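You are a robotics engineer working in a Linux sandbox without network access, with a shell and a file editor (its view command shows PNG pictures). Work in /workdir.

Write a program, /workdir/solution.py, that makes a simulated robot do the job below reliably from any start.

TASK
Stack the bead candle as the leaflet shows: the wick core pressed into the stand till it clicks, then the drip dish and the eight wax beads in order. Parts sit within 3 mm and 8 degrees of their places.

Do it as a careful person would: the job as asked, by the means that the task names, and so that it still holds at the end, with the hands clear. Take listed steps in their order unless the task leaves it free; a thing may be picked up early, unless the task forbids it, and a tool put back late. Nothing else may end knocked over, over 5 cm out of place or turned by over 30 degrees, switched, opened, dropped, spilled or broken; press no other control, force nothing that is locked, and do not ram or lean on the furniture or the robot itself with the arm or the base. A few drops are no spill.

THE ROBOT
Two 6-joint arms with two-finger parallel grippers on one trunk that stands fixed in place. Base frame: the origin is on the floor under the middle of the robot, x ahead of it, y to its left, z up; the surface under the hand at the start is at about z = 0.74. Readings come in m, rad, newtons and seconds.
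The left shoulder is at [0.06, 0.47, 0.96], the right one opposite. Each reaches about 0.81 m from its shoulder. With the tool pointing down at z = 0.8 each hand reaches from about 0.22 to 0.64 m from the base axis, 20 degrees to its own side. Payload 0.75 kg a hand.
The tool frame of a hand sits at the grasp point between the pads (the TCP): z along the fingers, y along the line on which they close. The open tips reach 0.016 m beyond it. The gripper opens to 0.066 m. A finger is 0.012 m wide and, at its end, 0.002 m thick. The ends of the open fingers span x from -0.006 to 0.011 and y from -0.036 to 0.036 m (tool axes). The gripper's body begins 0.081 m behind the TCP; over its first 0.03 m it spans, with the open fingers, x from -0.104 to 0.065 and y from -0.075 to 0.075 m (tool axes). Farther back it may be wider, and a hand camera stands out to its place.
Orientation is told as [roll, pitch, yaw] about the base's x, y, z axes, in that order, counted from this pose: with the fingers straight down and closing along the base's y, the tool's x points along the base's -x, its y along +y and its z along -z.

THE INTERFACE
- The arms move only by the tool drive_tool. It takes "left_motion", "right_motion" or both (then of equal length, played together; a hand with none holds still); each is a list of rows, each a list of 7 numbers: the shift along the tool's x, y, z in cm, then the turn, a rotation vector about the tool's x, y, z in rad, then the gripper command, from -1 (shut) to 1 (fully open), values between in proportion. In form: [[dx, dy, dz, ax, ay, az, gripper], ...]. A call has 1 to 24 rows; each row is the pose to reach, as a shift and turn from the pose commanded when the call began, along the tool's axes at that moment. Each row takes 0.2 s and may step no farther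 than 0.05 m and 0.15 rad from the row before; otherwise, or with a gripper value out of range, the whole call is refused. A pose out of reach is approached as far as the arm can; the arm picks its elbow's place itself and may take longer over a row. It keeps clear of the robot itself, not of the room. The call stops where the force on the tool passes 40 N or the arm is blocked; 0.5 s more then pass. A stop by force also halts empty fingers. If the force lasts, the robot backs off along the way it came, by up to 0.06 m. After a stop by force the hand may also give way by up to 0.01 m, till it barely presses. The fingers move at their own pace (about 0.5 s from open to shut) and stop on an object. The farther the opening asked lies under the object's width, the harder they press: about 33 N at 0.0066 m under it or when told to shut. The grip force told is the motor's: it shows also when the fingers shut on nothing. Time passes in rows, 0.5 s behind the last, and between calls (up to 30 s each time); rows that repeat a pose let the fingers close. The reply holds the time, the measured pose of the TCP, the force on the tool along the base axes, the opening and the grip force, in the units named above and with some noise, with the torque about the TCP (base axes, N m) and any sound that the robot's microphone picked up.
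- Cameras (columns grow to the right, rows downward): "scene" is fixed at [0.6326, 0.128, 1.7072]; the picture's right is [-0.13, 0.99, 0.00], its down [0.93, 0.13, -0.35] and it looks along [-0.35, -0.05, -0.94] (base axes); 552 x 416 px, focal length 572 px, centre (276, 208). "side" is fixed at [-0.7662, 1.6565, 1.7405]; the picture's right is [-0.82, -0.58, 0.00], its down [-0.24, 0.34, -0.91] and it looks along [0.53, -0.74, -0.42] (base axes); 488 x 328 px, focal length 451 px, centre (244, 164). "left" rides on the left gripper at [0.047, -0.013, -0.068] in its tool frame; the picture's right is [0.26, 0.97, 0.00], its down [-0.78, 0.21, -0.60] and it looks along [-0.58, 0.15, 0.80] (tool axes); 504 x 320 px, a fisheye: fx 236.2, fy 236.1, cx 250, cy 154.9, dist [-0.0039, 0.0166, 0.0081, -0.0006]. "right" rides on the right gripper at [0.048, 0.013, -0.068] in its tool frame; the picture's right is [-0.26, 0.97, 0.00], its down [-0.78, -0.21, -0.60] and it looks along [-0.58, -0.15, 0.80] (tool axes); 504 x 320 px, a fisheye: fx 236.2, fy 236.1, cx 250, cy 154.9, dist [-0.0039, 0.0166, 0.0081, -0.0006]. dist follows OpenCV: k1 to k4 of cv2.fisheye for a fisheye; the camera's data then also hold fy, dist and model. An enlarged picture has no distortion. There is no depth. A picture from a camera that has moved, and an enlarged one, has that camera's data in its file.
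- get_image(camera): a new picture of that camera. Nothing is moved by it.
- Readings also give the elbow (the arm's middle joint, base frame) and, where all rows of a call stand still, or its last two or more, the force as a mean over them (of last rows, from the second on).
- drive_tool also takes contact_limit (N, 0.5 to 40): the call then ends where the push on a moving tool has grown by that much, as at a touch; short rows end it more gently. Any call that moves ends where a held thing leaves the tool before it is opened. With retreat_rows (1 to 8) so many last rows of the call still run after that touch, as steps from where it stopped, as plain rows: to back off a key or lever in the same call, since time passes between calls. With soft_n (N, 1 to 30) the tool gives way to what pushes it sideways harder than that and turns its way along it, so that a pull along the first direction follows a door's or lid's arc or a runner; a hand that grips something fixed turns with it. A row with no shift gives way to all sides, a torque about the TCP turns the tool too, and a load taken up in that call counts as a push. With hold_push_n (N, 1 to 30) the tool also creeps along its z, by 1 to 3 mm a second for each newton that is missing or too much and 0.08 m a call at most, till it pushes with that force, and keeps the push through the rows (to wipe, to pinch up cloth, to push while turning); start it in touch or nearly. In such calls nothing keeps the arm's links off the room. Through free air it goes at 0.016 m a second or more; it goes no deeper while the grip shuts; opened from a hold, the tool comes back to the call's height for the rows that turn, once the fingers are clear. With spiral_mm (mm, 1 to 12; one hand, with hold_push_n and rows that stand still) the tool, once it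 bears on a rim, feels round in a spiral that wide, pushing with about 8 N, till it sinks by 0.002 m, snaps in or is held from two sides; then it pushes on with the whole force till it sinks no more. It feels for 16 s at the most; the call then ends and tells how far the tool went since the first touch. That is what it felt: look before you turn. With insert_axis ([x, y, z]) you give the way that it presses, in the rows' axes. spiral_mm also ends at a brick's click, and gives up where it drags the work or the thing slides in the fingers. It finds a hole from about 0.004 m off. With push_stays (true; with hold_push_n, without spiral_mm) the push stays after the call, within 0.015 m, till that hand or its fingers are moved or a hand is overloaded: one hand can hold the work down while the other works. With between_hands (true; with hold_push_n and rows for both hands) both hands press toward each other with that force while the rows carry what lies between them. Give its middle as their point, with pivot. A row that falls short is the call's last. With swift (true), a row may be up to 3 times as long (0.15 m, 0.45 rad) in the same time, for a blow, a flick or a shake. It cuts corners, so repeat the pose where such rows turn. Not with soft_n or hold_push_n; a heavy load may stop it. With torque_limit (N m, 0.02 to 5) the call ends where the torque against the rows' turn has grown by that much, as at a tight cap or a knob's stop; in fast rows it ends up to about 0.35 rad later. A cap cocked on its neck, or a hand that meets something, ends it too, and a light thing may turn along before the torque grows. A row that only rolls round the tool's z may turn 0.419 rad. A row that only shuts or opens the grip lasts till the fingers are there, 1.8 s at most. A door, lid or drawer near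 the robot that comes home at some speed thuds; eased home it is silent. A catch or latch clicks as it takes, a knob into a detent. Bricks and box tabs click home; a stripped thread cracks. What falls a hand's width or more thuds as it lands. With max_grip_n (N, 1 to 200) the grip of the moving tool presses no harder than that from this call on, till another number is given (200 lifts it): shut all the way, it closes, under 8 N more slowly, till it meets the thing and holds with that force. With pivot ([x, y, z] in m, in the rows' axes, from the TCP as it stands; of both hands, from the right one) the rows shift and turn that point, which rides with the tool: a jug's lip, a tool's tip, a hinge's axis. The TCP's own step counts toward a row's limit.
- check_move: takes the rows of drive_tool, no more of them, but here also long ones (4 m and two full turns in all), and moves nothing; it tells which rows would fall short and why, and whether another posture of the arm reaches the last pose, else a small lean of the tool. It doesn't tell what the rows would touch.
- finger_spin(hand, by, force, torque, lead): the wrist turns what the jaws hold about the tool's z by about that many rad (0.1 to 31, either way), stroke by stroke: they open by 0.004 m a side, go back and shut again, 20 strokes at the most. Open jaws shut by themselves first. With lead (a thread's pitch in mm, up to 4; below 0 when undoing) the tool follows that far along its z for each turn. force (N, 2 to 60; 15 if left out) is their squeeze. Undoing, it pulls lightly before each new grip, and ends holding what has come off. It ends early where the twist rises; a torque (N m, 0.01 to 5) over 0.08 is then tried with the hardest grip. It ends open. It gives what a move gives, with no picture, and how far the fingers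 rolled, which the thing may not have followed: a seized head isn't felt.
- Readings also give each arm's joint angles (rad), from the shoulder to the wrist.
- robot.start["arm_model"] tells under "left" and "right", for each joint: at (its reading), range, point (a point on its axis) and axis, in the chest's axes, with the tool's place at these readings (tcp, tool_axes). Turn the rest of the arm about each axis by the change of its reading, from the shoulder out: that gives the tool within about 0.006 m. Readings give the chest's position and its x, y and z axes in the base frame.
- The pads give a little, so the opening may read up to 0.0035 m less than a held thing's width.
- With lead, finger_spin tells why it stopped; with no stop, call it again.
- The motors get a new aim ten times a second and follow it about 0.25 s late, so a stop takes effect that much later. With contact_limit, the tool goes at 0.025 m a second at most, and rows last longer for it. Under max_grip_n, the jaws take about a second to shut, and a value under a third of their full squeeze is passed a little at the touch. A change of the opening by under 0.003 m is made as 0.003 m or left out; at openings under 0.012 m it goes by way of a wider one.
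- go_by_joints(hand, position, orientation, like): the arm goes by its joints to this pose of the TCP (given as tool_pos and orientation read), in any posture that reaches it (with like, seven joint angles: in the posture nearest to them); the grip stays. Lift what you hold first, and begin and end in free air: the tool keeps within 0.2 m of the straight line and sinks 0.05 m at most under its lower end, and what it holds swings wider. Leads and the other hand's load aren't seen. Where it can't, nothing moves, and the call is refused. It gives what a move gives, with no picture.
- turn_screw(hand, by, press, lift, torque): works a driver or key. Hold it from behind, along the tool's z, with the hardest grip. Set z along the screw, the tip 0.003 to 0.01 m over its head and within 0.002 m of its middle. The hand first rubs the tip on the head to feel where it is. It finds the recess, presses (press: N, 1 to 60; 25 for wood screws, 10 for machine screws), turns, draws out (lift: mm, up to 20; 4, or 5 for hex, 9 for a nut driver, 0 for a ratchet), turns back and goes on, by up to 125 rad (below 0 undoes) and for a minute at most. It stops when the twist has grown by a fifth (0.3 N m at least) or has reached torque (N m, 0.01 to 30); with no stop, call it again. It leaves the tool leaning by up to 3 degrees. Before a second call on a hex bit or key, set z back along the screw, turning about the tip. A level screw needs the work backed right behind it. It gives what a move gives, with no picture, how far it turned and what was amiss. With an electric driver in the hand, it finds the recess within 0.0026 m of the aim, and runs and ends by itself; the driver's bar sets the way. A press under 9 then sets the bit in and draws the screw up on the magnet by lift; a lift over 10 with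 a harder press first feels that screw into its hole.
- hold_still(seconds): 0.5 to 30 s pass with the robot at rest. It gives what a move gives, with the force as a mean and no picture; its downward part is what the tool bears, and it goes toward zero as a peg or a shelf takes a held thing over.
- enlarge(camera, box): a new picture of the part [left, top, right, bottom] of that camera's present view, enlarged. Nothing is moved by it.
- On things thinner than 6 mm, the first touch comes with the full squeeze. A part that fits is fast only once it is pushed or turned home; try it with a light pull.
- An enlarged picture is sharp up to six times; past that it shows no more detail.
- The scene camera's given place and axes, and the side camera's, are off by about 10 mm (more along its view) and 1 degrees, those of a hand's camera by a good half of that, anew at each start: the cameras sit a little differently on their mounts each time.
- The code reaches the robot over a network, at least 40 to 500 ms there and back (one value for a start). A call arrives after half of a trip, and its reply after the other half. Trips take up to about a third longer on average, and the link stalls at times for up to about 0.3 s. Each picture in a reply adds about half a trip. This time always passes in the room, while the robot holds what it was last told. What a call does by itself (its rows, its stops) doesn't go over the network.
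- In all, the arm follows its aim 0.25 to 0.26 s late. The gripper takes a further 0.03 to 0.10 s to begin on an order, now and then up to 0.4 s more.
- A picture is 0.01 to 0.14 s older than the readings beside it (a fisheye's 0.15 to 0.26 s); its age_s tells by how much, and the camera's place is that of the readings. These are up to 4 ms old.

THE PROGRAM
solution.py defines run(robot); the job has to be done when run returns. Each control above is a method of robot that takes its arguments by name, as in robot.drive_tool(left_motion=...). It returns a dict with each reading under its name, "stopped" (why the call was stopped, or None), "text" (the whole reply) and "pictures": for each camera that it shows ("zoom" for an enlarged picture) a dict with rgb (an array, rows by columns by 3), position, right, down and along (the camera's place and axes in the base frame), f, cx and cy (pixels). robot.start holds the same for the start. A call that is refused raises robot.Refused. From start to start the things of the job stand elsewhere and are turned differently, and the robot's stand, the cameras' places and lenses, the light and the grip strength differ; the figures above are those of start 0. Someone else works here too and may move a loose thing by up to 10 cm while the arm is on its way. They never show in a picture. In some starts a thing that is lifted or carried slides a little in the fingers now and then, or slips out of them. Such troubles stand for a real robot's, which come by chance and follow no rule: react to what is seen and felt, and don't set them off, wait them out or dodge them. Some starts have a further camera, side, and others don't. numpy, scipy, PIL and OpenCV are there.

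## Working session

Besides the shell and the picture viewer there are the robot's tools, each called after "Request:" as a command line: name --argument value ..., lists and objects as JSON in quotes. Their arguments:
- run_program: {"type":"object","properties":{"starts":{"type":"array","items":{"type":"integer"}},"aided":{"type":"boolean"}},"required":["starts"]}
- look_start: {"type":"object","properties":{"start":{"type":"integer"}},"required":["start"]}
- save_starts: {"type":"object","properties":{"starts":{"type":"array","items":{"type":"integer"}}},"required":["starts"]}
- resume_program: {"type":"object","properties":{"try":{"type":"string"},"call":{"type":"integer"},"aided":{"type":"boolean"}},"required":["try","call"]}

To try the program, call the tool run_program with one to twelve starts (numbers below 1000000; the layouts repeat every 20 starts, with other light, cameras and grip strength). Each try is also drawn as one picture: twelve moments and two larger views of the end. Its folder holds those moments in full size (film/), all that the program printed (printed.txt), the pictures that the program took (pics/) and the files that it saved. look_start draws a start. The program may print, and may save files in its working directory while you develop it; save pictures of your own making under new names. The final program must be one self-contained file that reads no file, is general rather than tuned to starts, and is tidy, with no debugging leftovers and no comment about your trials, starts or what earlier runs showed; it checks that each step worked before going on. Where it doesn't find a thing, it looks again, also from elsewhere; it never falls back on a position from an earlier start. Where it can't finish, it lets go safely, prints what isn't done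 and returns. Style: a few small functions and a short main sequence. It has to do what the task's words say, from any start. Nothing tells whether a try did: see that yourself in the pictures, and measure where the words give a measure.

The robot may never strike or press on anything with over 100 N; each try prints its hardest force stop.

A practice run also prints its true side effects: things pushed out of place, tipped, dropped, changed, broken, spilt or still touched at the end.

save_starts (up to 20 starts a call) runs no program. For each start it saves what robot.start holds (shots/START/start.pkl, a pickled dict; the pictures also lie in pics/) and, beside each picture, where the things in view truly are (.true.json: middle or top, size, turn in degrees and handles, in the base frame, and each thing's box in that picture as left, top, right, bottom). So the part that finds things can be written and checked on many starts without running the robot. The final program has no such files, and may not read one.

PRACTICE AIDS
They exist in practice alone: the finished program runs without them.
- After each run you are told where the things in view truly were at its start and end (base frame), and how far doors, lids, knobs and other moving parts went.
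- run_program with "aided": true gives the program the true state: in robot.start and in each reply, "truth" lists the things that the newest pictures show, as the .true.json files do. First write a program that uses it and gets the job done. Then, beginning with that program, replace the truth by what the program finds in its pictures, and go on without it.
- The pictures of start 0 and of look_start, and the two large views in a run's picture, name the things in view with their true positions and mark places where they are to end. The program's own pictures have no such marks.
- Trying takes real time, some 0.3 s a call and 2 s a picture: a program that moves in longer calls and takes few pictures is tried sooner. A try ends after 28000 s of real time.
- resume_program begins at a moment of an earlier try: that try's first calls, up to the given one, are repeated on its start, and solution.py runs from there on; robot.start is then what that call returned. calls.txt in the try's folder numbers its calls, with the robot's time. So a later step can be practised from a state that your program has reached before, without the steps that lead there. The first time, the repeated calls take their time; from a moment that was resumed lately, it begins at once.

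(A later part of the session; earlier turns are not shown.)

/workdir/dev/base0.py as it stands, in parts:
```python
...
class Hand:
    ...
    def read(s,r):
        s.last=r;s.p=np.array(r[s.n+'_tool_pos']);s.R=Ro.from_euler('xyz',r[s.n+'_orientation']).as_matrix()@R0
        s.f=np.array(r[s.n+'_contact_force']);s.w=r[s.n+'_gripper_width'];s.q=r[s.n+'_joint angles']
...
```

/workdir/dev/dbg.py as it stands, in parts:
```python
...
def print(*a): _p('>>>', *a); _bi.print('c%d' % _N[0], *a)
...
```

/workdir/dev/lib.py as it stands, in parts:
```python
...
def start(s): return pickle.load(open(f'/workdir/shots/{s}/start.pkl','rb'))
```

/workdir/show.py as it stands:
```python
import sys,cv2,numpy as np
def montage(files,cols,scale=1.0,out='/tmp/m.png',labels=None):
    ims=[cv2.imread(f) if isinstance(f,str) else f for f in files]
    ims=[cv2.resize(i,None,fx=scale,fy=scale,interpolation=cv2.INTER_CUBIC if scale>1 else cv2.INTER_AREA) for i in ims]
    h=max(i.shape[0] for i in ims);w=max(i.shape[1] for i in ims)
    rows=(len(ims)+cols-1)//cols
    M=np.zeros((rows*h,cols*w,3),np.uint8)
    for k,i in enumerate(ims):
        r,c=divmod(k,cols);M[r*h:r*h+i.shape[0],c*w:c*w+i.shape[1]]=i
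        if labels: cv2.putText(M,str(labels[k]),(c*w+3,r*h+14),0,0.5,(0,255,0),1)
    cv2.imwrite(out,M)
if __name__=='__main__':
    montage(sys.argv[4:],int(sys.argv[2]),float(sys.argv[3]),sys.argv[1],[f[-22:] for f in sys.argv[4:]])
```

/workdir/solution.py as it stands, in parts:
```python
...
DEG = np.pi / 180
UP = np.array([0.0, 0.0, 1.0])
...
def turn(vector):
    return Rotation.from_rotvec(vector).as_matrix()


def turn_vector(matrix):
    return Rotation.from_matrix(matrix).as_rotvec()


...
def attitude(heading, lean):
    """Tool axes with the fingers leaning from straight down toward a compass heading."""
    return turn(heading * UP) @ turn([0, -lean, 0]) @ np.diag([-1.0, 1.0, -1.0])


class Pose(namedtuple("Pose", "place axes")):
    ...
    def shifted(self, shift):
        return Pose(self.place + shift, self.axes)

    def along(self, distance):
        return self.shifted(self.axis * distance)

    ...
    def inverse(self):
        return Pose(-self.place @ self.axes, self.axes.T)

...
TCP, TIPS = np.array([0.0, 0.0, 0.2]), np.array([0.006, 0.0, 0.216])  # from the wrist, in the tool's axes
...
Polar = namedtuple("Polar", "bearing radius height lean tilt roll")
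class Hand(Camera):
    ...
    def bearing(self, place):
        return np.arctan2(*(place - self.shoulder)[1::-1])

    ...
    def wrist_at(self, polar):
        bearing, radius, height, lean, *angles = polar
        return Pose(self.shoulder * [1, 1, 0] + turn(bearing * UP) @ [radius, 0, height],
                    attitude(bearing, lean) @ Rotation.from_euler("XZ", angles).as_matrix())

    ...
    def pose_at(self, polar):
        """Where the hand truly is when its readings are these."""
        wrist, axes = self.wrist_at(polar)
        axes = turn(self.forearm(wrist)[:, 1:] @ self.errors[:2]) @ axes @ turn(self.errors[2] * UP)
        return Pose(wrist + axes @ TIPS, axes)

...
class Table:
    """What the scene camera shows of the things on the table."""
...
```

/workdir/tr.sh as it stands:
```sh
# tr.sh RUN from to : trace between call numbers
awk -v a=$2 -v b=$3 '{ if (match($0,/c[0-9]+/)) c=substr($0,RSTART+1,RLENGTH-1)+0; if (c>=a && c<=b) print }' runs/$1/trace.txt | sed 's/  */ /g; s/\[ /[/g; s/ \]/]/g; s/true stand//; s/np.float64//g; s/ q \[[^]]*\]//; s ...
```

View /tmp/m.png

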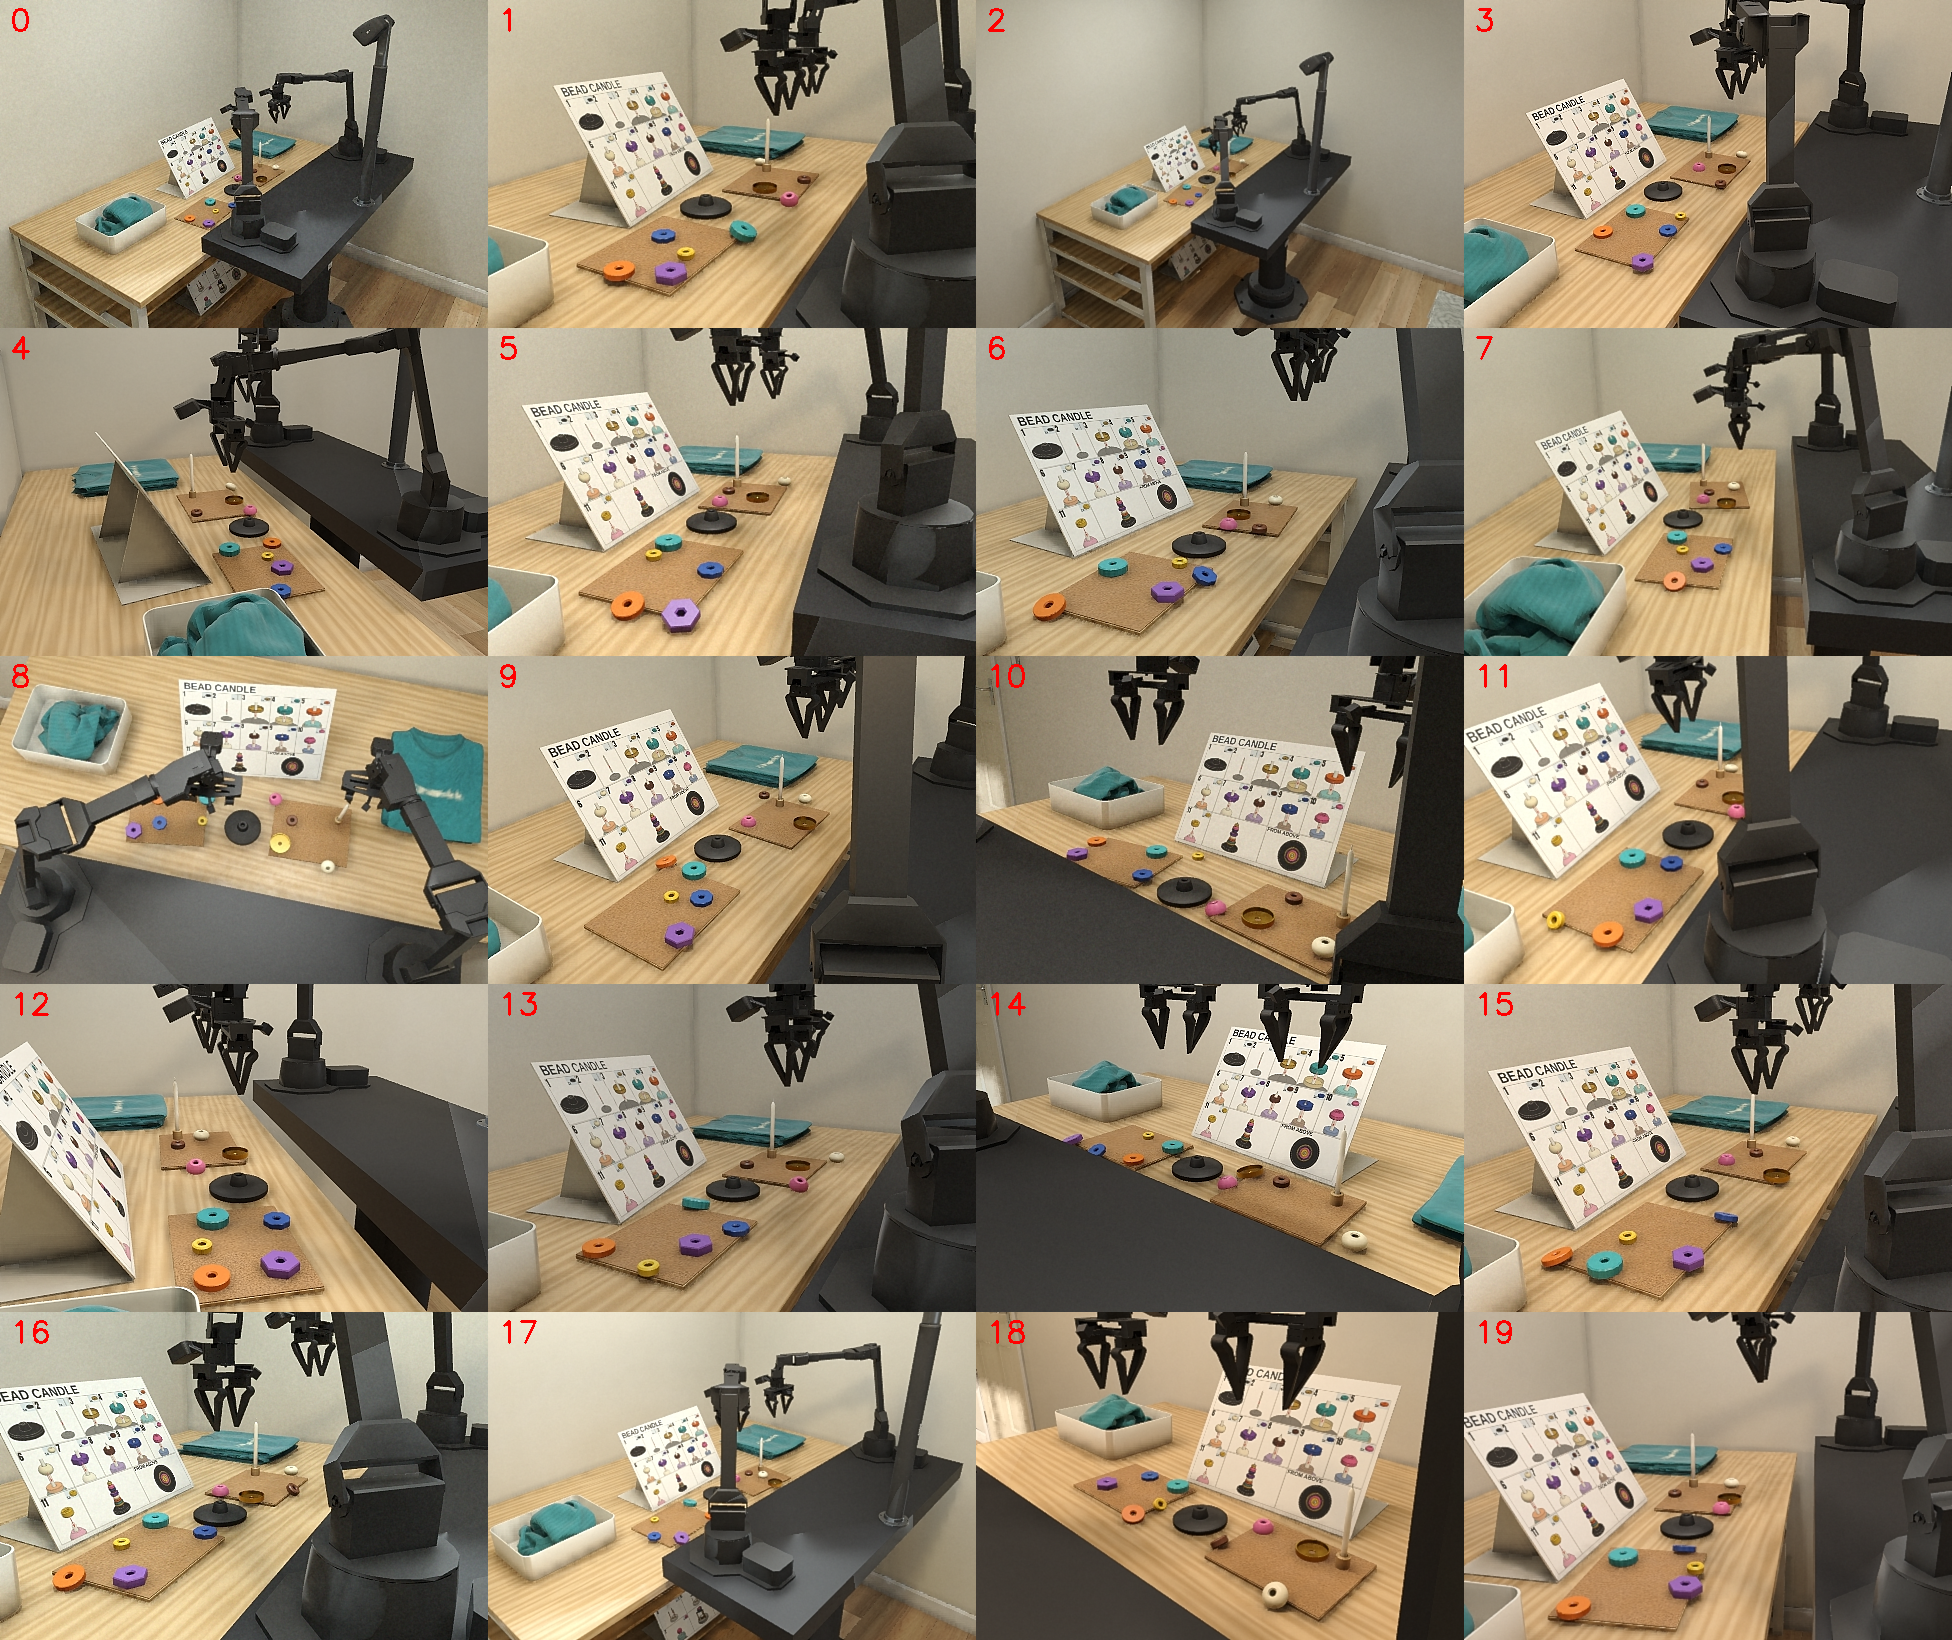

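```bash
cd /workdir && sh tr.sh 009_start11 225 275; echo; sh tr.sh 009_start11 565 608
```

```text
 c225 l [222.3 427.5 955.3] lag [0.6 0.5 -2.5 -1.1] F [1.7 -0.2 0.4] w 65.9 
 #45 c227 fit flat 0.60 at [311.9 419.7 748.3] d [1.1 1.3 6.] ax [-1.5 0.3] | err [-3.2 -6.3 -0.7] tilt 0
== best_grasp flat left c227 t201
 -> Grasp(cost=(0.42743688039019956), lean=30, spin=(0.0))
 c228 l [305.5 412.8 954.1] lag [0.3 0.3 -1.5 -3.6] F [1.8 -0.2 0.2] w 65.9 
 c229 l [309.2 420.1 793.2] lag [0.4 0.3 1.3 -1.2] F [0.8 -1.1 1.4] w 65.9 
 #46 c231 fit flat 0.59 at [313.9 422.4 746.6] d [2.1 2.7 -1.6] ax [-0.5 -0.2] | err [-1.1 -3.6 -2.4] tilt 0
 #47 c231 fit flat 0.29 at [315.1 422.2 743.4] d [2.2 2.5 -5.] ax [-12.9 0.6] | err [-1. -3.8 -5.7] tilt 0
 c232 l [310.6 422. 781.6] lag [-0.6 -2.6 -1.1 -3.7] F [-1. -0.7 1.5] w 65.9 
 c233 l [316.4 422.6 774.5] lag [-0.6 -3.3 -0.9 -2.3] F [-0.7 1. 2.] w 65.9 
 c234 l [315. 422.6 766.9] lag [0. -3.5 -0. -3.2] F [-1.1 0. 2.3] w 65.9 
 c235 l [316.2 423.4 764.3] lag [0.9 -3.6 0. -3.] F [-1.5 0. 1.6] w 65.9 
 glide True off [0.3 1.3 0.2]
 #48 c237 fit flat 0.57 at [313.9 422.5 746.9] d [0. 0.1 0.3] ax [-0.4 -0.1] | err [-1.1 -3.5 -2.1] tilt 0
 c238 l [315.7 421.1 757.6] lag [0.5 -2.8 -0.4 -3.6] F [-1.9 0.1 1.7] w 65.9 
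 c239 l [315.8 421.7 752.] lag [0.6 -2.3 0.3 -4.3] F [-0.5 1.3 1.6] w 65.9 
 c240 l [316.7 422.3 750.8] lag [0.3 -2.1 0.4 -3.6] F [-1. 1.2 2.2] w 65.9 
 glide True off [0.8 0.1 0.4]
 #49 c242 fit flat 0.57 at [314. 422.6 747.] d [0.1 0. 0.] ax [-0.5 -0.1] | err [-1. -3.4 -2.] tilt 0
== take left c242 t212
 c243 l [318.3 422.1 750.7] lag [0.1 -1.8 -0.5 -2.1] F [-2.8 1.2 6.] w 45.0  [337. 102.]/0 flat rel [-22. 324. 754.]/1
 c244 l [316.8 421.7 781.7] lag [-0.7 -1. -3.2 -2.7] F [-0.2 -0.4 -2.6] w 45.0  [337. 102.]/0 flat rel [-23. 324. 785.]/1
 #50 c246 fit flat 0.55 at [313.2 422.4 778.1] d [-0.6 0.3 0.2] ax [0.3 0.5] | err [-0.7 -3.5 -1.9] tilt 1
 held: tips ahead 3.7 up 3.7 lean 30.1 side 0.6
== thread flat left c246 t217
 c247 l [313.4 412.4 952.3] lag [-1.4 -0.8 -7.5 -4.7] F [0.7 0.2 -2.1] w 45.0  [337. 102.]/0 flat rel [-26. 317. 956.]/3
 !c248 drive_tool ['heard: thud', 'stopped in row 8 (left hand): the held thing left the tool; the commanded pose is now the measured one']
>>> Trouble: the left arm was stopped (stopped in row 8 (left hand): the held thing left the tool; the commanded pose is now the measured one)
 c249 l [319.3 411.7 962.7] lag [0. 0.6 1.2 1.7] F [1. -1.1 0.5] w 0.0  [337. 102.]/0 flat rel [22. 191. 754.]/0
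 c250 l [322.3 417.3 798.6] lag [-1.6 2.8 4.6 1.5] F [0.3 -0.7 0.3] w 0.0  [337. 102.]/0 flat rel [22. 191. 754.]/0
 c251 l [317.4 421.3 791.5] lag [-1. 2.7 3.2 2.2] F [0.7 0.5 2.1] w 0.0  [337. 102.]/0 flat rel [22. 191. 754.]/0
 c252 l [316.7 422.3 784.6] lag [-0.2 1.9 1.9 2.8] F [1.2 1.2 1.7] w 0.0  [337. 102.]/0 flat rel [22. 191. 754.]/0
 c253 l [315.1 421.6 777.9] lag [0.2 1.3 1.9 1.5] F [0. 0.6 1.7] w 0.0  [337. 102.]/0 flat rel [22. 191. 754.]/0
 c254 l [313.8 421.3 770.5] lag [-0.2 0.6 1.7 -1.1] F [-1.4 1.1 2.4] w 0.0  [337. 102.]/0 flat rel [22. 191. 754.]/0
 c255 l [316.6 420.6 765.3] lag [-0.7 0.3 2.3 -0.9] F [-0.7 0. 1.2] w 0.0  [337. 102.]/0 flat rel [22. 191. 754.]/0
 c256 l [317.3 421.1 759.1] lag [-1. 0.2 1.8 -0.3] F [-0.9 0.7 2.3] w 0.0  [337. 102.]/0 flat rel [22. 191. 754.]/0
 c257 l [317.4 421.7 753.4] lag [-1. 0.7 2.1 -0.3] F [-1. 0.8 0.8] w 0.0  [337. 102.]/0 flat rel [22. 191. 754.]/0
 c258 l [317.5 421.9 750.6] lag [-1. 1.2 1.7 -0.1] F [-1.1 1.8 3.9] w 0.0  [337. 102.]/0 flat rel [22. 191. 754.]/0
 glide True off [0.5 -0.4 -0.3]
== let_go left c258 t227
 c259 l [318. 421.1 750.6] lag [-1.1 1.4 1.6 0.3] F [-0.6 -0.7 1.4] w 65.5  [337. 102.]/0 flat rel [22. 191. 754.]/0
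 c260 l [299.5 421.7 799.5] lag [-0.4 4.5 0.9 0.4] F [1.9 -1.3 -2.2] w 65.5 
== survey c260 t229
 c261 l [291.9 413.7 984.3] lag [-0.9 1.3 -4.4 -2.6] F [0. 0. -1.5] w 65.5 
 #51 c264 fit stand 0.87 at [338.4 93.1 718.] d [-1.6 -0.9 -22.] ax [1.8 0.5] | err [1.9 -8.8 -22.] tilt 0
== stack flat c264 t233
== shows_on_core flat c264 t233
 -> False
== pick flat c264 t233
 #52 c265 fit flat 0.80 at [362.5 281.8 751.6] d [0.7 -0.5 4.5] ax [2. -3.5] | err [3.7 -11.5 2.5] tilt 0
== best_grasp flat left c265 t234
 -> Grasp(cost=(0.02837160679003807), lean=30, spin=(0.0))
== best_grasp flat right c265 t234
 -> Grasp(cost=inf, lean=-5, spin=(-2.792526803190927))
== overlook flat left c265 t234
 c266 l [243.6 343.5 957.9] lag [-0.1 -0.4 -0.7 -0.9] F [0. 0.5 1.] w 65.5 
 #53 c268 fit flat 0.60 at [353.7 287.9 747.2] d [-0.2 1. 4.8] ax [-0.9 0.4] | err [-5.4 -5.1 -1.9] tilt 0
== best_grasp flat left c268 t237
 -> Grasp(cost=(0.029174119213202253), lean=30, spin=(0.0))
 c269 l [345.8 284.2 958.3] lag [0.1 -1.4 0.4 -1.7] F [-0.3 0.4 1.7] w 65.5 
 c270 l [349.9 291. 792.3] lag [0.8 -1.6 0.4 -1.5] F [0.4 -0.4 0.6] w 65.5 
 #54 c272 fit flat 0.60 at [357. 290. 746.3] d [3.3 2. -0.9] ax [-0.5 0.] | err [-2.1 -3. -2.7] tilt 0
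 #55 c272 fit flat 0.30 at [358.9 289.8 746.7] d [3.4 2. -0.8] ax [-21.3 1.5] | err [-1.9 -3. -2.6] tilt 0
 c273 l [353.7 289.5 780.9] lag [-0.5 -3.5 -1.6 -4.6] F [-2.2 0.7 1.7] w 65.5 
 c274 l [359.1 287.2 773.2] lag [-1.6 -2.2 -1.2 -4.7] F [-1. 0.7 1.4] w 65.5 
 c275 l [360.9 288.3 766.2] lag [-1.5 -1.6 -1.2 -2.8] F [-0.3 0.9 1.1] w 65.5 

 #106 c566 fit flower 0.57 at [330.9 98.6 849.2] d [-0.2 -0.2 0.8] ax [0.4 -0.3] | err [-5.1 -3.4 -3.8] tilt 0
== survey c566 t563
 c567 l [312.2 116.6 981.8] lag [-0.2 2.8 -13.5 -7.1] F [0.2 0.2 -1.1] w 65.9 
 #107 c570 fit stand 0.86 at [338.3 93.1 717.8] d [-1.6 -0.9 -22.2] ax [1.8 0.5] | err [1.8 -8.8 -22.2] tilt 0
== stack cone c570 t568
== shows_on_core cone c570 t568
 -> False
== pick cone c570 t568
 #108 c571 fit cone 0.80 at [275.4 -33.3 729.2] d [-2.5 -1.1 -17.8] ax [0.8 1.] | err [1.5 -9.1 -19.8] tilt 0
== best_grasp cone left c571 t568
 -> Grasp(cost=(0.46861193363327674), lean=30, spin=(0.4188790204786391))
== best_grasp cone right c571 t569
 -> Grasp(cost=(0.10924677938397329), lean=30, spin=(0.0))
== overlook cone right c571 t569
 c573 r [186.6 -126.2 955.2] lag [-0.1 -2.2 -6.5 -2.6] F [-1.9 -3.1 -1.1] w 65.9 
 #109 c575 fit cone 0.66 at [257.7 -17.6 747.7] d [2.2 -4.4 6.2] ax [-0.6 -0.6] | err [-16.4 6.4 -1.3] tilt 0
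== best_grasp cone right c575 t579
 -> Grasp(cost=(0.10773219418554733), lean=30, spin=(0.0))
 c576 r [247.7 -18.7 956.4] lag [0.7 0.2 -2.9 -3.8] F [0.1 -0.7 0.1] w 61.9 
 c577 r [255.7 -21. 800.7] lag [0.2 -0.2 -1.9 -2.] F [0.9 -0.2 1.1] w 61.9 
 #110 c579 fit cone 0.65 at [259.1 -15.9 744.4] d [1.5 1.7 -3.4] ax [0.1 0.4] | err [-14.9 8.1 -4.6] tilt 0
 c580 r [257.1 -19.4 788.3] lag [0.8 -3. -4.5 -5.5] F [-1.5 -1.9 1.8] w 61.9 
 c581 r [260.3 -14.2 780.3] lag [0.7 -2.1 -4.1 -6.5] F [-1.8 -2.6 0.6] w 61.9 
 c582 r [261.4 -11.5 774.6] lag [-0.3 -1.2 -3. -4.1] F [-1. -1.2 1.4] w 61.9 
 c583 r [262.1 -11.8 772.] lag [-1.6 -0.3 -2.1 -1.8] F [0. -0.1 1.5] w 61.9 
 c584 r [260.4 -13.7 770.3] lag [-1.8 -0.6 -2.1 -0.8] F [-0.7 0.1 1.1] w 61.9 
 glide True off [0.5 0.4 0.4]
 #111 c586 fit cone 0.65 at [259.1 -16.1 744.2] d [0. -0.2 -0.2] ax [0. 0.5] | err [-14.9 7.9 -4.8] tilt 0
 !c587 drive_tool ["right hand out of reach, approached as far as the arm can: row 2 (row 2: the arm would meet the robot's body; short by 0.003 m and 0.0 rad)"]
 c587 r [259.6 -14.8 767.8] lag [-1.8 -1.7 1.3 -0.6] F [-0.2 0.2 1.9] w 61.9 
 !c588 drive_tool ["right hand out of reach, approached as far as the arm can: row 1 (row 1: the arm would meet the robot's body; short by 0.003 m and 0.0 rad)"]
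 c588 r [259.6 -15. 767.5] lag [-1.9 -2.8 6.8 -0.3] F [0.4 0.7 1.8] w 61.9 
 !c589 drive_tool ["right hand out of reach, approached as far as the arm can: row 1 (row 1: the arm would meet the robot's body; short by 0.003 m and 0.0 rad)"]
 c589 r [259.5 -15.1 767.3] lag [-1.9 -4. 12.5 0.1] F [0.3 0.6 1.6] w 61.9 
 !c590 drive_tool ["right hand out of reach, approached as far as the arm can: row 2 (row 2: the arm would meet the robot's body; short by 0.006 m and 0.0 rad)"]
 c590 r [259.2 -15.1 767.1] lag [-2.1 -5. 18.3 -0.1] F [0. 0.1 1.1] w 61.9 
 !c591 drive_tool ["right hand out of reach, approached as far as the arm can: row 2 (row 2: the arm would meet the robot's body; short by 0.006 m and 0.0 rad)"]
 c591 r [259.1 -15.2 766.8] lag [-2.3 -6. 24.1 -0.2] F [0.8 0.4 1.5] w 61.9 
 !c592 drive_tool ["right hand out of reach, approached as far as the arm can: row 1 (row 1: the arm would meet the robot's body; short by 0.003 m and 0.0 rad)"]
 c592 r [259. -15.4 766.7] lag [-2.4 -7.3 30. -0.4] F [-1.1 -0.3 0.6] w 61.9 
 !c593 drive_tool ["right hand out of reach, approached as far as the arm can: row 1 (row 1: the arm would meet the robot's body; short by 0.003 m and 0.0 rad)"]
 c593 r [259. -15.6 766.4] lag [-2.7 -8.8 35.8 -0.6] F [-0.3 -0.5 0.7] w 61.9 
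 !c594 drive_tool ["right hand out of reach, approached as far as the arm can: row 1 (row 1: the arm would meet the robot's body; short by 0.003 m and 0.0 rad)"]
 c594 r [259. -15.8 766.2] lag [-2.9 -10.4 41.6 -0.7] F [-0.6 0.4 1.2] w 61.9 
 !c595 drive_tool ["right hand out of reach, approached as far as the arm can: row 1 (row 1: the arm would meet the robot's body; short by 0.003 m and 0.0 rad)"]
 c595 r [258.9 -15.9 766.1] lag [-3. -11.7 47.8 -1.3] F [0.1 0.4 1.9] w 61.9 
 !c596 drive_tool ["right hand out of reach, approached as far as the arm can: row 1 (row 1: the arm would meet the robot's body; short by 0.003 m and 0.0 rad)"]
 c596 r [258.8 -15.9 766.] lag [-3. -13.1 53.9 -1.9] F [0.3 0.4 1.3] w 61.9 
 !c597 drive_tool ["right hand out of reach, approached as far as the arm can: row 1 (row 1: the arm would meet the robot's body; short by 0.003 m and 0.0 rad)"]
 c597 r [258.7 -16. 766.] lag [-2.9 -14.7 60.2 -2.5] F [0.5 0.1 0.9] w 61.9 
 !c598 drive_tool ["right hand out of reach, approached as far as the arm can: row 1 (row 1: the arm would meet the robot's body; short by 0.003 m and 0.0 rad)"]
 c598 r [258.7 -16.1 765.9] lag [-2.9 -16.3 66.4 -3.] F [0.6 0.2 1.4] w 61.9 
 !c599 drive_tool ["right hand out of reach, approached as far as the arm can: row 2 (row 2: the arm would meet the robot's body; short by 0.006 m and 0.0 rad)"]
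 c599 r [258.6 -16.2 765.7] lag [-2.9 -17.5 72.4 -3.6] F [0.7 -0.2 2.] w 61.9 
 !c600 drive_tool ["right hand out of reach, approached as far as the arm can: row 2 (row 2: the arm would meet the robot's body; short by 0.005 m and 0.0 rad)"]
 c600 r [258.5 -16.3 765.6] lag [-2.8 -17.7 78.6 -4.2] F [-0.7 0.1 1.] w 61.9 
 !c601 drive_tool ["right hand out of reach, approached as far as the arm can: row 2 (row 2: the arm would meet the robot's body; short by 0.006 m and 0.0 rad)"]
 c601 r [258.5 -16.3 765.5] lag [-2.6 -17.5 84.9 -5.] F [-0.8 -0.4 0.8] w 61.9 
 !c602 drive_tool ["right hand out of reach, approached as far as the arm can: row 1 (row 1: the arm would meet the robot's body; short by 0.003 m and 0.0 rad)"]
 c602 r [258.5 -16.5 765.4] lag [-2.6 -17.7 91.1 -5.8] F [-0.5 -0.1 0.6] w 61.9 
 !c603 drive_tool ["right hand out of reach, approached as far as the arm can: row 1 (row 1: the arm would meet the robot's body; short by 0.003 m and 0.0 rad)"]
 c603 r [258.5 -16.5 765.3] lag [-2.5 -17.7 97.4 -6.6] F [-0.4 -0.5 2.2] w 61.9 
 !c604 drive_tool ["right hand out of reach, approached as far as the arm can: row 2 (row 2: the arm would meet the robot's body; short by 0.006 m and 0.0 rad)"]
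 c604 r [258.4 -16.6 765.1] lag [-2.4 -17.8 103.6 -7.4] F [0.2 0.4 0.8] w 61.9 
 !c605 drive_tool ["right hand out of reach, approached as far as the arm can: row 1 (row 1: the arm would meet the robot's body; short by 0.003 m and 0.0 rad)"]
 c605 r [258.4 -16.6 765.1] lag [-2.3 -17.8 109.9 -8.2] F [-0.3 -0.3 0.8] w 61.9 
 glide False off [-1.5 -2.3 17.4]
 #112 c607 fit cone 0.66 at [259.4 -16.2 744.3] d [0.3 -0. 0.1] ax [0.1 0.5] | err [-14.6 7.9 -4.7] tilt 0
>>> Trouble: the fingers did not get round the cone
== survey c607 t613
 c608 r [248.6 0.2 1102.5] lag [-1.7 -3.4 104.5 -11.3] F [-0.8 -1.8 -1.6] w 61.9 
```

```bash
cd /workdir && cat dev/lib.py dev/t5.py dev/see.py; python3 -c "
exec(open('dev/lib.py').read())
for s in range(20): print(s, np.round(start(s)['pictures']['scene']['position'],2), end='; ')
"
```

```text
import glob,pickle,json
exec(''.join(open(f).read() for f in sorted(glob.glob('/workdir/src/*.py'))))
np.set_printoptions(precision=2,suppress=True,linewidth=200)
def truth(s,cam='scene'):
    return {{'iron':'stand','drip':'dish','wick':'core','core':'b'}.get(t['name'].split()[0],t['name'].split()[0]):t for t in json.load(open(f'/workdir/shots/{s}/pics/000_{cam}.true.json'))['things']}
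def start(s): return pickle.load(open(f'/workdir/shots/{s}/start.pkl','rb'))
import sys,time;sys.path[:0]=['dev','.']
from lib import *
class R: start=start(0)
T=Table(R);L,H=T.hands
H.errors=np.array([.03,-.1,.04])
for l in (47,22):
  for pl in ([.4,.09,.78],[.3,-.4,.75]):
    p=H.aim(np.array(pl),in_hand(.04,l));q=H.polar_for(p);print(np.array(q)/DEG,H.pose_at(q).place-p.place)
pic=R.start['pictures']['scene'];T.chart=Chart(View(pic,camera_pose(pic)));T.loose=list(ORDER)
T.places={n:T.chart.spots(n)[0] for n in T.loose};T.stand=T.chart.spots('stand')[0]
for n in ORDER:
    t=time.time();print(n,[np.array(T.best_grasp(h,n,Pose(T.places[n]+.009*UP,np.eye(3)))) for h in T.hands],time.time()-t)
H.held=bead_in_hand('dish',30);t=time.time();print(T.free_spot(H,'dish'),time.time()-t)
import sys,pickle,cv2,numpy as np;sys.path[:0]=['.']
from show import montage
L=pickle.load(open(sys.argv[1]+'/log.pkl','rb'));ims=[];lab=[]
sel=sys.argv[3:]
for i,e in enumerate(L):
    if sel and str(i) not in sel and e['name'] not in sel:continue
    im=cv2.imdecode(e['jpg'],1)[:,:,::-1].copy()
    for u in e['px']:
        if np.abs(u).max()<5000: cv2.circle(im,tuple(int(x) for x in np.round(u*8)),9,(0,255,0),-1,cv2.LINE_AA,3)
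    ims.append(im);lab.append('%d %s %.2f'%(i,e['name'],e['m']))
sc=float(sys.argv[2]);montage(ims,min(len(ims),int(3.1/sc)),sc,labels=lab)
0 [0.63 0.13 1.71]; 1 [0.69 0.22 2.09]; 2 [0.72 0.13 1.69]; 3 [0.66 0.13 1.69]; 4 [0.15 0.09 1.75]; 5 [0.58 0.41 1.72]; 6 [ 0.42 -0.02  1.78]; 7 [0.33 0.04 1.72]; 8 [0.59 0.01 1.69]; 9 [0.53 0.1  1.74]; 10 [ 0.56 -0.07  1.7 ]; 11 [0.45 0.12 2.13]; 12 [ 0.03 -0.12  1.67]; 13 [0.47 0.02 1.77]; 14 [0.62 0.27 1.71]; 15 [0.65 0.19 1.74]; 16 [0.54 0.05 1.77]; 17 [0.47 0.33 2.08]; 18 [0.61 0.14 1.67]; 19 [ 0.56 -0.03  1.73]; 
```

```bash
cd /workdir && cat > dev/probe.py <<'EOF'


def run(robot):
    import pickle
    T=Table(robot);out=[]
    for hand in T.hands:
        sg=np.sign(hand.shoulder[1])
        def check(poses):
            tools=[hand.wrist_at(hand.command).along(.2)]+[p.shifted(p.axes@(TCP-TIPS)) for p in poses]
            steps=[tools[0].inverse()@t for t in tools[1:]]
            rows=[[*(100*s.place),*turn_vector(s.axes),1] for s in steps]
            r=robot.check_move(**{f"{hand.name}_motion":np.array(rows).tolist()})
            return r
        if sg<0:
          for y in (-0.47,-0.25,0.0):
            for lean in (0,15,30,47):
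              for roll in (0,90):
                for z in (0.75,0.80):
                    ps=[]
                    xs=np.arange(0.36,0.155,-0.01)
                    for x in xs:
                        pl=np.array([x,y,z]);ps.append(Pose(pl,attitude(hand.bearing(pl),lean*DEG)@turn(roll*DEG*UP)))
                    r=check(ps);out.append((y,lean,roll,z,r['text']))
        for rad,h,lean in ((0.2,1.235,.2),(0.15,1.235,0.2),(0.15,1.25,0),(0.12,1.27,0.2),(0.1,1.3,0.3)):
            r=check([hand.pose_at(Polar(0,rad,h,lean,0,0))]);out.append((hand.name,rad,h,lean,r['text']))
    print({k:v for k,v in r.items() if k!='pictures'})
    open('probe.txt','w').write('\n'.join(map(str,out)))
EOF
cat src/*.py dev/probe.py > solution.py
```

```text
(no output)
```

Request:
run_program --starts '[11]' --aided true

```text
start 11: the program ran to its end; ended at 7 s after 58 calls; force stops 0; side effects: none; picture: runs/010_start11/film.png
truly, at the start (base frame, m): iron candle stand middle [0.336, 0.102, 0.757], turned -87.0 degrees; drip dish middle [0.305, -0.09, 0.754], turned 90.0 degrees; fluted wax bead middle [0.388, 0.238, 0.757], turned 86.0 degrees; flat wax bead middle [0.315, 0.426, 0.754], turned -101.0 degrees; round wax bead middle [0.379, -0.267, 0.753], turned 16.0 degrees; six-sided wax bead middle [0.284, 0.357, 0.756], turned 94.0 degrees; drum wax bead middle [0.41, -0.135, 0.756], turned -171.0 degrees; flower wax bead middle [0.313, 0.221, 0.754], turned -49.0 degrees; cone wax bead middle [0.273, -0.024, 0.758], turned 169.0 degrees; small wax bead middle [0.41, 0.432, 0.753], turned 159.0 degrees; wick core middle [0.39, -0.21, 0.825], turned 90.0 degrees; bead candle leaflet middle [0.595, 0.129, 0.873], turned -88.0 degrees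; bead board middle [0.349, 0.317, 0.744], turned -94.0 degrees; core board middle [0.345, -0.135, 0.755], turned -90.0 degrees
truly, at the end (base frame, m): iron candle stand middle [0.336, 0.102, 0.757], turned -87.0 degrees; drip dish middle [0.305, -0.09, 0.754], turned 90.0 degrees; fluted wax bead middle [0.388, 0.238, 0.757], turned 86.0 degrees; flat wax bead middle [0.315, 0.426, 0.754], turned -101.0 degrees; round wax bead middle [0.379, -0.267, 0.753], turned 16.0 degrees; six-sided wax bead middle [0.284, 0.357, 0.756], turned 94.0 degrees; drum wax bead middle [0.41, -0.135, 0.756], turned -171.0 degrees; flower wax bead middle [0.313, 0.221, 0.754], turned -49.0 degrees; cone wax bead middle [0.273, -0.024, 0.758], turned 169.0 degrees; small wax bead middle [0.41, 0.432, 0.753], turned 159.0 degrees; wick core middle [0.39, -0.21, 0.825], turned 90.0 degrees; bead candle leaflet middle [0.595, 0.129, 0.873], turned -88.0 degrees; bead board middle [0.349, 0.317, 0.744], turned -94.0 degrees; core board middle [0.345, -0.135, 0.755], turned -90.0 degrees
{'stopped': None, 'text': 'every row is in reach', 'every row is in reach': '', 'truth': [{'name': 'iron candle stand', 'centre': [0.336, 0.102, 0.757], 'size': [0.11, 0.11, 0.034], 'yaw': -87.0, 'tilt': 0, 'foot_top_z': [0.74, 0.774]}, {'name': 'drip dish', 'centre': [0.305, -0.09, 0.754], 'size': [0.058, 0.058, 0.011], 'yaw': 90.0, 'tilt': 0, 'foot_top_z': [0.749, 0.76]}, {'name': 'fluted wax bead', 'centre': [0.388, 0.238, 0.757], 'size': [0.051, 0.051, 0.016], 'yaw': 86.0, 'tilt': 0, 'foot_top_z': [0.749, 0.765]}, {'name': 'flat wax bead', 'centre': [0.315, 0.426, 0.754], 'size': [0.046, 0.046, 0.01], 'yaw': -101.0, 'tilt': 0, 'foot_top_z': [0.749, 0.759]}, {'name': 'round wax bead', 'centre': [0.379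, -0.267, 0.753], 'size': [0.038, 0.04, 0.022], 'yaw': 16.0, 'tilt': 13, 'foot_top_z': [0.737, 0.769]}, {'name': 'six-sided wax bead', 'centre': [0.284, 0.357, 0.756], 'size': [0.045, 0.052, 0.014], 'yaw': 94.0, 'tilt': 0, 'foot_top_z': [0.749, 0.763]}, {'name': 'drum wax bead', 'centre': [0.41, -0.135, 0.756], 'size': [0.034, 0.034, 0.014], 'yaw': -171.0, 'tilt': 0, 'foot_top_z': [0.749, 0.763]}, {'name': 'flower wax bead', 'centre': [0.313, 0.221, 0.754], 'size': [0.044, 0.044, 0.01], 'yaw': -49.0, 'tilt': 0, 'foot_top_z': [0.749, 0.759]}, {'name': 'cone wax bead', 'centre': [0.273, -0.024, 0.758], 'size': [0.04, 0.04, 0.018], 'yaw': 169.0, 'tilt': 0, 'foot_top_z': [0.749, 0.767]}, {'name': 'small wax bead', 'centre': [0.41, 0.432, 0.753], 'size': [0.028, 0.028, 0.012], 'yaw': 159.0, 'tilt': 48, 'foot_top_z': [0.735, 0.771]}, {'name': 'wick core', 'centre': [0.39, -0.21, 0.825], 'size': [0.01, 0.01, 0.152], 'yaw': 90.0, 'tilt': 0, 'foot_top_z': [0.749, 0.901]}, {'name': 'bead candle leaflet', 'centre': [0.595, 0.129, 0.873], 'size': [0.42, 0.193, 0.265], 'yaw': -88.0, 'tilt': 0, 'foot_top_z': [0.74, 1.005]}, {'name': 'bead board', 'centre': [0.349, 0.317, 0.744], 'size': [0.23, 0.18, 0.009], 'yaw': -94.0, 'tilt': 0, 'foot_top_z': [0.74, 0.749]}, {'name': 'core board', 'centre': [0.345, -0.135, 0.755], 'size': [0.23, 0.18, 0.031], 'yaw': -90.0, 'tilt': 0, 'foot_top_z': [0.74, 0.771]}]}
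```

```bash
cd /workdir && cut -c1-230 runs/010_start11/probe.txt
```

```text
('left', 0.2, 1.235, 0.2, 'every row is in reach')
('left', 0.15, 1.235, 0.2, 'every row is in reach')
('left', 0.15, 1.25, 0, 'every row is in reach')
('left', 0.12, 1.27, 0.2, 'every row is in reach')
('left', 0.1, 1.3, 0.3, 'every row is in reach')
(-0.47, 0, 0, 0.75, "right hand would fall short: row 15, 16, 17, 18, 19, 20, 21 (row 15: the arm would meet the robot's body; short by 0.006 m and 0.0 rad; no clear posture reaches the last pose from here)")
(-0.47, 0, 0, 0.8, "right hand would fall short: row 17, 18, 19, 20, 21 (row 17: the arm would meet the robot's body; short by 0.011 m and 0.0 rad; no clear posture reaches the last pose from here)")
(-0.47, 0, 90, 0.75, "right hand would fall short: row 13, 14, 15, 16, 17, 18, 19, 20, 21 (row 13: the arm would meet the robot's body; short by 0.007 m and 0.0 rad; no clear posture reaches the last pose from here)")
(-0.47, 0, 90, 0.8, "right hand would fall short: row 14, 15, 16, 17, 18, 19, 20, 21 (row 14: the arm would meet the robot's body; short by 0.009 m and 0.0 rad; no clear posture reaches the last pose from here)")
(-0.47, 15, 0, 0.75, "right hand would fall short: row 9, 10, 11, 12, 13, 14, 15, 16, 17, 18, 19, 20, 21 (row 9: the arm can't take that pose from this posture; short by 0.007 m and 0.0 rad; no clear posture reaches the last pose 
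(-0.47, 15, 0, 0.8, "right hand would fall short: row 13, 14, 15, 16, 17, 18, 19, 20, 21 (row 13: the arm would meet the robot's body; short by 0.005 m and 0.0 rad; no clear posture reaches the last pose from here)")
(-0.47, 15, 90, 0.75, "right hand would fall short: row 8, 10, 11, 12, 13, 14, 15, 16, 17, 18, 19, 20, 21 (row 8: the arm can't take that pose from this posture; short by 0.007 m and 0.0 rad; no clear posture reaches the last pose
(-0.47, 15, 90, 0.8, "right hand would fall short: row 11, 12, 13, 14, 15, 16, 17, 18, 19, 20, 21 (row 11: the arm would meet the robot's body; short by 0.006 m and 0.0 rad; no clear posture reaches the last pose from here)")
(-0.47, 30, 0, 0.75, "right hand would fall short: row 1, 2, 3, 4, 5, 6, 7, 8, 9, 10, 11, 12, 13, 14, 15, 16, 17, 18, 19, 20, 21 (row 1: the arm can't take that pose from this posture; short by 0.066 m and 0.07 rad; no clear postu
(-0.47, 30, 0, 0.8, "right hand would fall short: row 1, 2, 3, 4, 5, 6, 7, 8, 9, 10, 11, 12, 13, 14, 15, 16, 17, 18, 19, 20, 21 (row 1: the arm can't take that pose from this posture; short by 0.017 m and 0.017 rad; no clear postu
(-0.47, 30, 90, 0.75, "right hand would fall short: row 1, 2, 3, 4, 5, 6, 7, 8, 9, 10, 11, 12, 13, 14, 15, 16, 17, 18, 19, 20, 21 (row 1: the arm can't take that pose from this posture; short by 0.076 m and 0.262 rad; no clear pos
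(-0.47, 30, 90, 0.8, "right hand would fall short: row 1, 2, 3, 4, 5, 6, 9, 10, 11, 12, 13, 14, 15, 16, 17, 18, 19, 20, 21 (row 1: the arm can't take that pose from this posture; short by 0.025 m and 0.087 rad; no clear posture re
(-0.47, 47, 0, 0.75, 'right hand would fall short: row 1, 2, 3, 4, 5, 6, 7, 8, 9, 10, 11, 12, 13, 14, 15, 16, 17, 18, 19, 20, 21 (row 1: joint 6 at its end (1 is at the shoulder); short by 0.055 m and 0.105 rad; no clear posture r
(-0.47, 47, 0, 0.8, 'right hand would fall short: row 1, 2, 3, 4, 5, 6, 7, 8, 9, 10, 11, 12, 13, 14, 15, 16, 17, 18, 19, 20, 21 (row 1: joint 6 at its end (1 is at the shoulder); short by 0.024 m and 0.052 rad; no clear posture re
(-0.47, 47, 90, 0.75, 'right hand would fall short: row 1, 2, 3, 4, 5, 6, 7, 8, 9, 10, 11, 12, 13, 14, 15, 16, 17, 18, 19, 20, 21 (row 1: joint 6 at its end (1 is at the shoulder); short by 0.141 m and 0.506 rad; no clear posture 
(-0.47, 47, 90, 0.8, 'right hand would fall short: row 1, 2, 3, 4, 5, 6, 7, 8, 9, 10, 11, 12, 13, 14, 15, 16, 17, 18, 19, 20, 21 (row 1: joint 6 at its end (1 is at the shoulder); short by 0.1 m and 0.384 rad; no clear posture rea
(-0.25, 0, 0, 0.75, "right hand would fall short: row 14, 15, 16, 17, 18, 19, 20, 21 (row 14: the arm would meet the robot's body; short by 0.006 m and 0.017 rad; no clear posture reaches the last pose from here)")
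(-0.25, 0, 0, 0.8, "right hand would fall short: row 16, 17, 18, 19, 20, 21 (row 16: the arm would meet the robot's body; short by 0.011 m and 0.035 rad; no clear posture reaches the last pose from here)")
(-0.25, 0, 90, 0.75, "right hand would fall short: row 15, 16, 17, 18, 19, 20, 21 (row 15: the arm would meet the robot's body; short by 0.009 m and 0.017 rad; no clear posture reaches the last pose from here)")
(-0.25, 0, 90, 0.8, "right hand would fall short: row 17, 18, 19, 20, 21 (row 17: the arm would meet the robot's body; short by 0.011 m and 0.035 rad; no clear posture reaches the last pose from here)")
(-0.25, 15, 0, 0.75, "right hand would fall short: row 13, 14, 15, 16, 17, 18, 19, 20, 21 (row 13: the arm would meet the robot's body; short by 0.006 m and 0.017 rad; no clear posture reaches the last pose from here)")
(-0.25, 15, 0, 0.8, "right hand would fall short: row 15, 16, 17, 18, 19, 20, 21 (row 15: the arm would meet the robot's body; short by 0.006 m and 0.017 rad; no clear posture reaches the last pose from here)")
(-0.25, 15, 90, 0.75, "right hand would fall short: row 13, 14, 15, 16, 17, 18, 19, 20, 21 (row 13: the arm would meet the robot's body; short by 0.007 m and 0.017 rad; no clear posture reaches the last pose from here)")
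(-0.25, 15, 90, 0.8, "right hand would fall short: row 15, 16, 17, 18, 19, 20, 21 (row 15: the arm would meet the robot's body; short by 0.004 m and 0.017 rad; no clear posture reaches the last pose from here)")
(-0.25, 30, 0, 0.75, "right hand would fall short: row 1, 2, 3, 4, 5, 6, 7, 8, 9, 10, 11, 12, 13, 14, 15, 16, 17, 18, 19, 20, 21 (row 1: the arm can't take that pose from this posture; short by 0.03 m and 0.07 rad; no clear postur
(-0.25, 30, 0, 0.8, "right hand would fall short: row 14, 15, 16, 17, 18, 19, 20, 21 (row 14: the arm would meet the robot's body; short by 0.006 m and 0.017 rad; no clear posture reaches the last pose from here)")
(-0.25, 30, 90, 0.75, "right hand would fall short: row 1, 2, 3, 4, 5, 6, 7, 8, 9, 10, 11, 12, 13, 14, 15, 16, 17, 18, 19, 20, 21 (row 1: the arm can't take that pose from this posture; short by 0.036 m and 0.105 rad; no clear pos
(-0.25, 30, 90, 0.8, "right hand would fall short: row 3, 13, 14, 15, 16, 17, 18, 19, 20, 21 (row 3: the arm can't take that pose from this posture; short by 0.006 m and 0.017 rad; no clear posture reaches the last pose from here)
(-0.25, 47, 0, 0.75, 'right hand would fall short: row 1, 2, 3, 4, 5, 6, 7, 8, 9, 10, 11, 12, 13, 14, 15, 16, 17, 18, 19, 20, 21 (row 1: joint 6 at its end (1 is at the shoulder); short by 0.034 m and 0.105 rad; no clear posture r
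(-0.25, 47, 0, 0.8, "right hand would fall short: row 1, 2, 3, 4, 5, 6, 7, 8, 9, 10, 11, 12, 13, 14, 15, 16, 17, 18, 19, 20, 21 (row 1: the arm can't take that pose from this posture; short by 0.061 m and 0.192 rad; no clear postu
(-0.25, 47, 90, 0.75, "right hand would fall short: row 1, 2, 3, 4, 5, 6, 7, 8, 9, 10, 11, 12, 13, 14, 15, 16, 17, 18, 19, 20, 21 (row 1: the arm can't take that pose from this posture; short by 0.099 m and 0.349 rad; no clear pos
(-0.25, 47, 90, 0.8, "right hand would fall short: row 1, 2, 3, 4, 5, 6, 7, 8, 9, 10, 11, 12, 13, 14, 15, 16, 17, 18, 19, 20, 21 (row 1: the arm can't take that pose from this posture; short by 0.068 m and 0.279 rad; no clear post
(0.0, 0, 0, 0.75, "right hand would fall short: row 14, 15, 16, 17, 18, 19, 20, 21 (row 14: the arm would meet the robot's body; short by 0.009 m and 0.017 rad; no clear posture reaches the last pose from here)")
(0.0, 0, 0, 0.8, "right hand would fall short: row 16, 17, 18, 19, 20, 21 (row 16: the arm would meet the robot's body; short by 0.012 m and 0.017 rad; no clear posture reaches the last pose from here)")
(0.0, 0, 90, 0.75, "right hand would fall short: row 16, 17, 18, 19, 20, 21 (row 16: the arm would meet the robot's body; short by 0.005 m and 0.017 rad; no clear posture reaches the last pose from here)")
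(0.0, 0, 90, 0.8, "right hand would fall short: row 18, 19, 20, 21 (row 18: the arm would meet the robot's body; short by 0.006 m and 0.017 rad; no clear posture reaches the last pose from here)")
(0.0, 15, 0, 0.75, "right hand would fall short: row 13, 14, 15, 16, 17, 18, 19, 20, 21 (row 13: the arm would meet the robot's body; short by 0.006 m and 0.017 rad; no clear posture reaches the last pose from here)")
(0.0, 15, 0, 0.8, "right hand would fall short: row 15, 16, 17, 18, 19, 20, 21 (row 15: the arm would meet the robot's body; short by 0.006 m and 0.017 rad; no clear posture reaches the last pose from here)")
(0.0, 15, 90, 0.75, "right hand would fall short: row 16, 17, 18, 19, 20, 21 (row 16: the arm would meet the robot's body; short by 0.01 m and 0.017 rad; no clear posture reaches the last pose from here)")
(0.0, 15, 90, 0.8, "right hand would fall short: row 17, 18, 19, 20, 21 (row 17: the arm would meet the robot's body; short by 0.005 m and 0.017 rad; no clear posture reaches the last pose from here)")
(0.0, 30, 0, 0.75, "right hand would fall short: row 11, 12, 13, 14, 15, 16, 17, 18, 19, 20, 21 (row 11: the arm would meet the robot's body; short by 0.006 m and 0.017 rad; no clear posture reaches the last pose from here)")
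(0.0, 30, 0, 0.8, "right hand would fall short: row 15, 16, 17, 18, 19, 20, 21 (row 15: the arm would meet the robot's body; short by 0.013 m and 0.017 rad; no clear posture reaches the last pose from here)")
(0.0, 30, 90, 0.75, "right hand would fall short: row 15, 16, 17, 18, 19, 20, 21 (row 15: the arm would meet the robot's body; short by 0.006 m and 0.017 rad; no clear posture reaches the last pose from here)")
(0.0, 30, 90, 0.8, "right hand would fall short: row 15, 16, 17, 18, 19, 20, 21 (row 15: the arm would meet the robot's body; short by 0.004 m and 0.0 rad; no clear posture reaches the last pose from here)")
(0.0, 47, 0, 0.75, "right hand would fall short: row 1, 2, 3, 9, 10, 11, 12, 13, 14, 15, 16, 17, 18, 19, 20, 21 (row 1: the arm can't take that pose from this posture; short by 0.045 m and 0.157 rad; no clear posture reaches the l
(0.0, 47, 0, 0.8, "right hand would fall short: row 1, 2, 3, 4, 5, 6, 7, 13, 14, 15, 16, 17, 18, 19, 20, 21 (row 1: the arm can't take that pose from this posture; short by 0.029 m and 0.122 rad; no clear posture reaches the last 
(0.0, 47, 90, 0.75, "right hand would fall short: row 1, 2, 3, 4, 5, 12, 13, 14, 15, 16, 17, 18, 19, 20, 21 (row 1: the arm can't take that pose from this posture; short by 0.052 m and 0.14 rad; no clear posture reaches the last p
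(0.0, 47, 90, 0.8, "right hand would fall short: row 1, 2, 3, 4, 5, 6, 7, 8, 15, 16, 17, 18, 19, 20, 21 (row 1: the arm can't take that pose from this posture; short by 0.03 m and 0.105 rad; no clear posture reaches the last pose 
('right', 0.2, 1.235, 0.2, 'every row is in reach')
('right', 0.15, 1.235, 0.2, 'every row is in reach')
('right', 0.15, 1.25, 0, 'every row is in reach')
('right', 0.12, 1.27, 0.2, 'every row is in reach')
('right', 0.1, 1.3, 0.3, 'every row is in reach')
```

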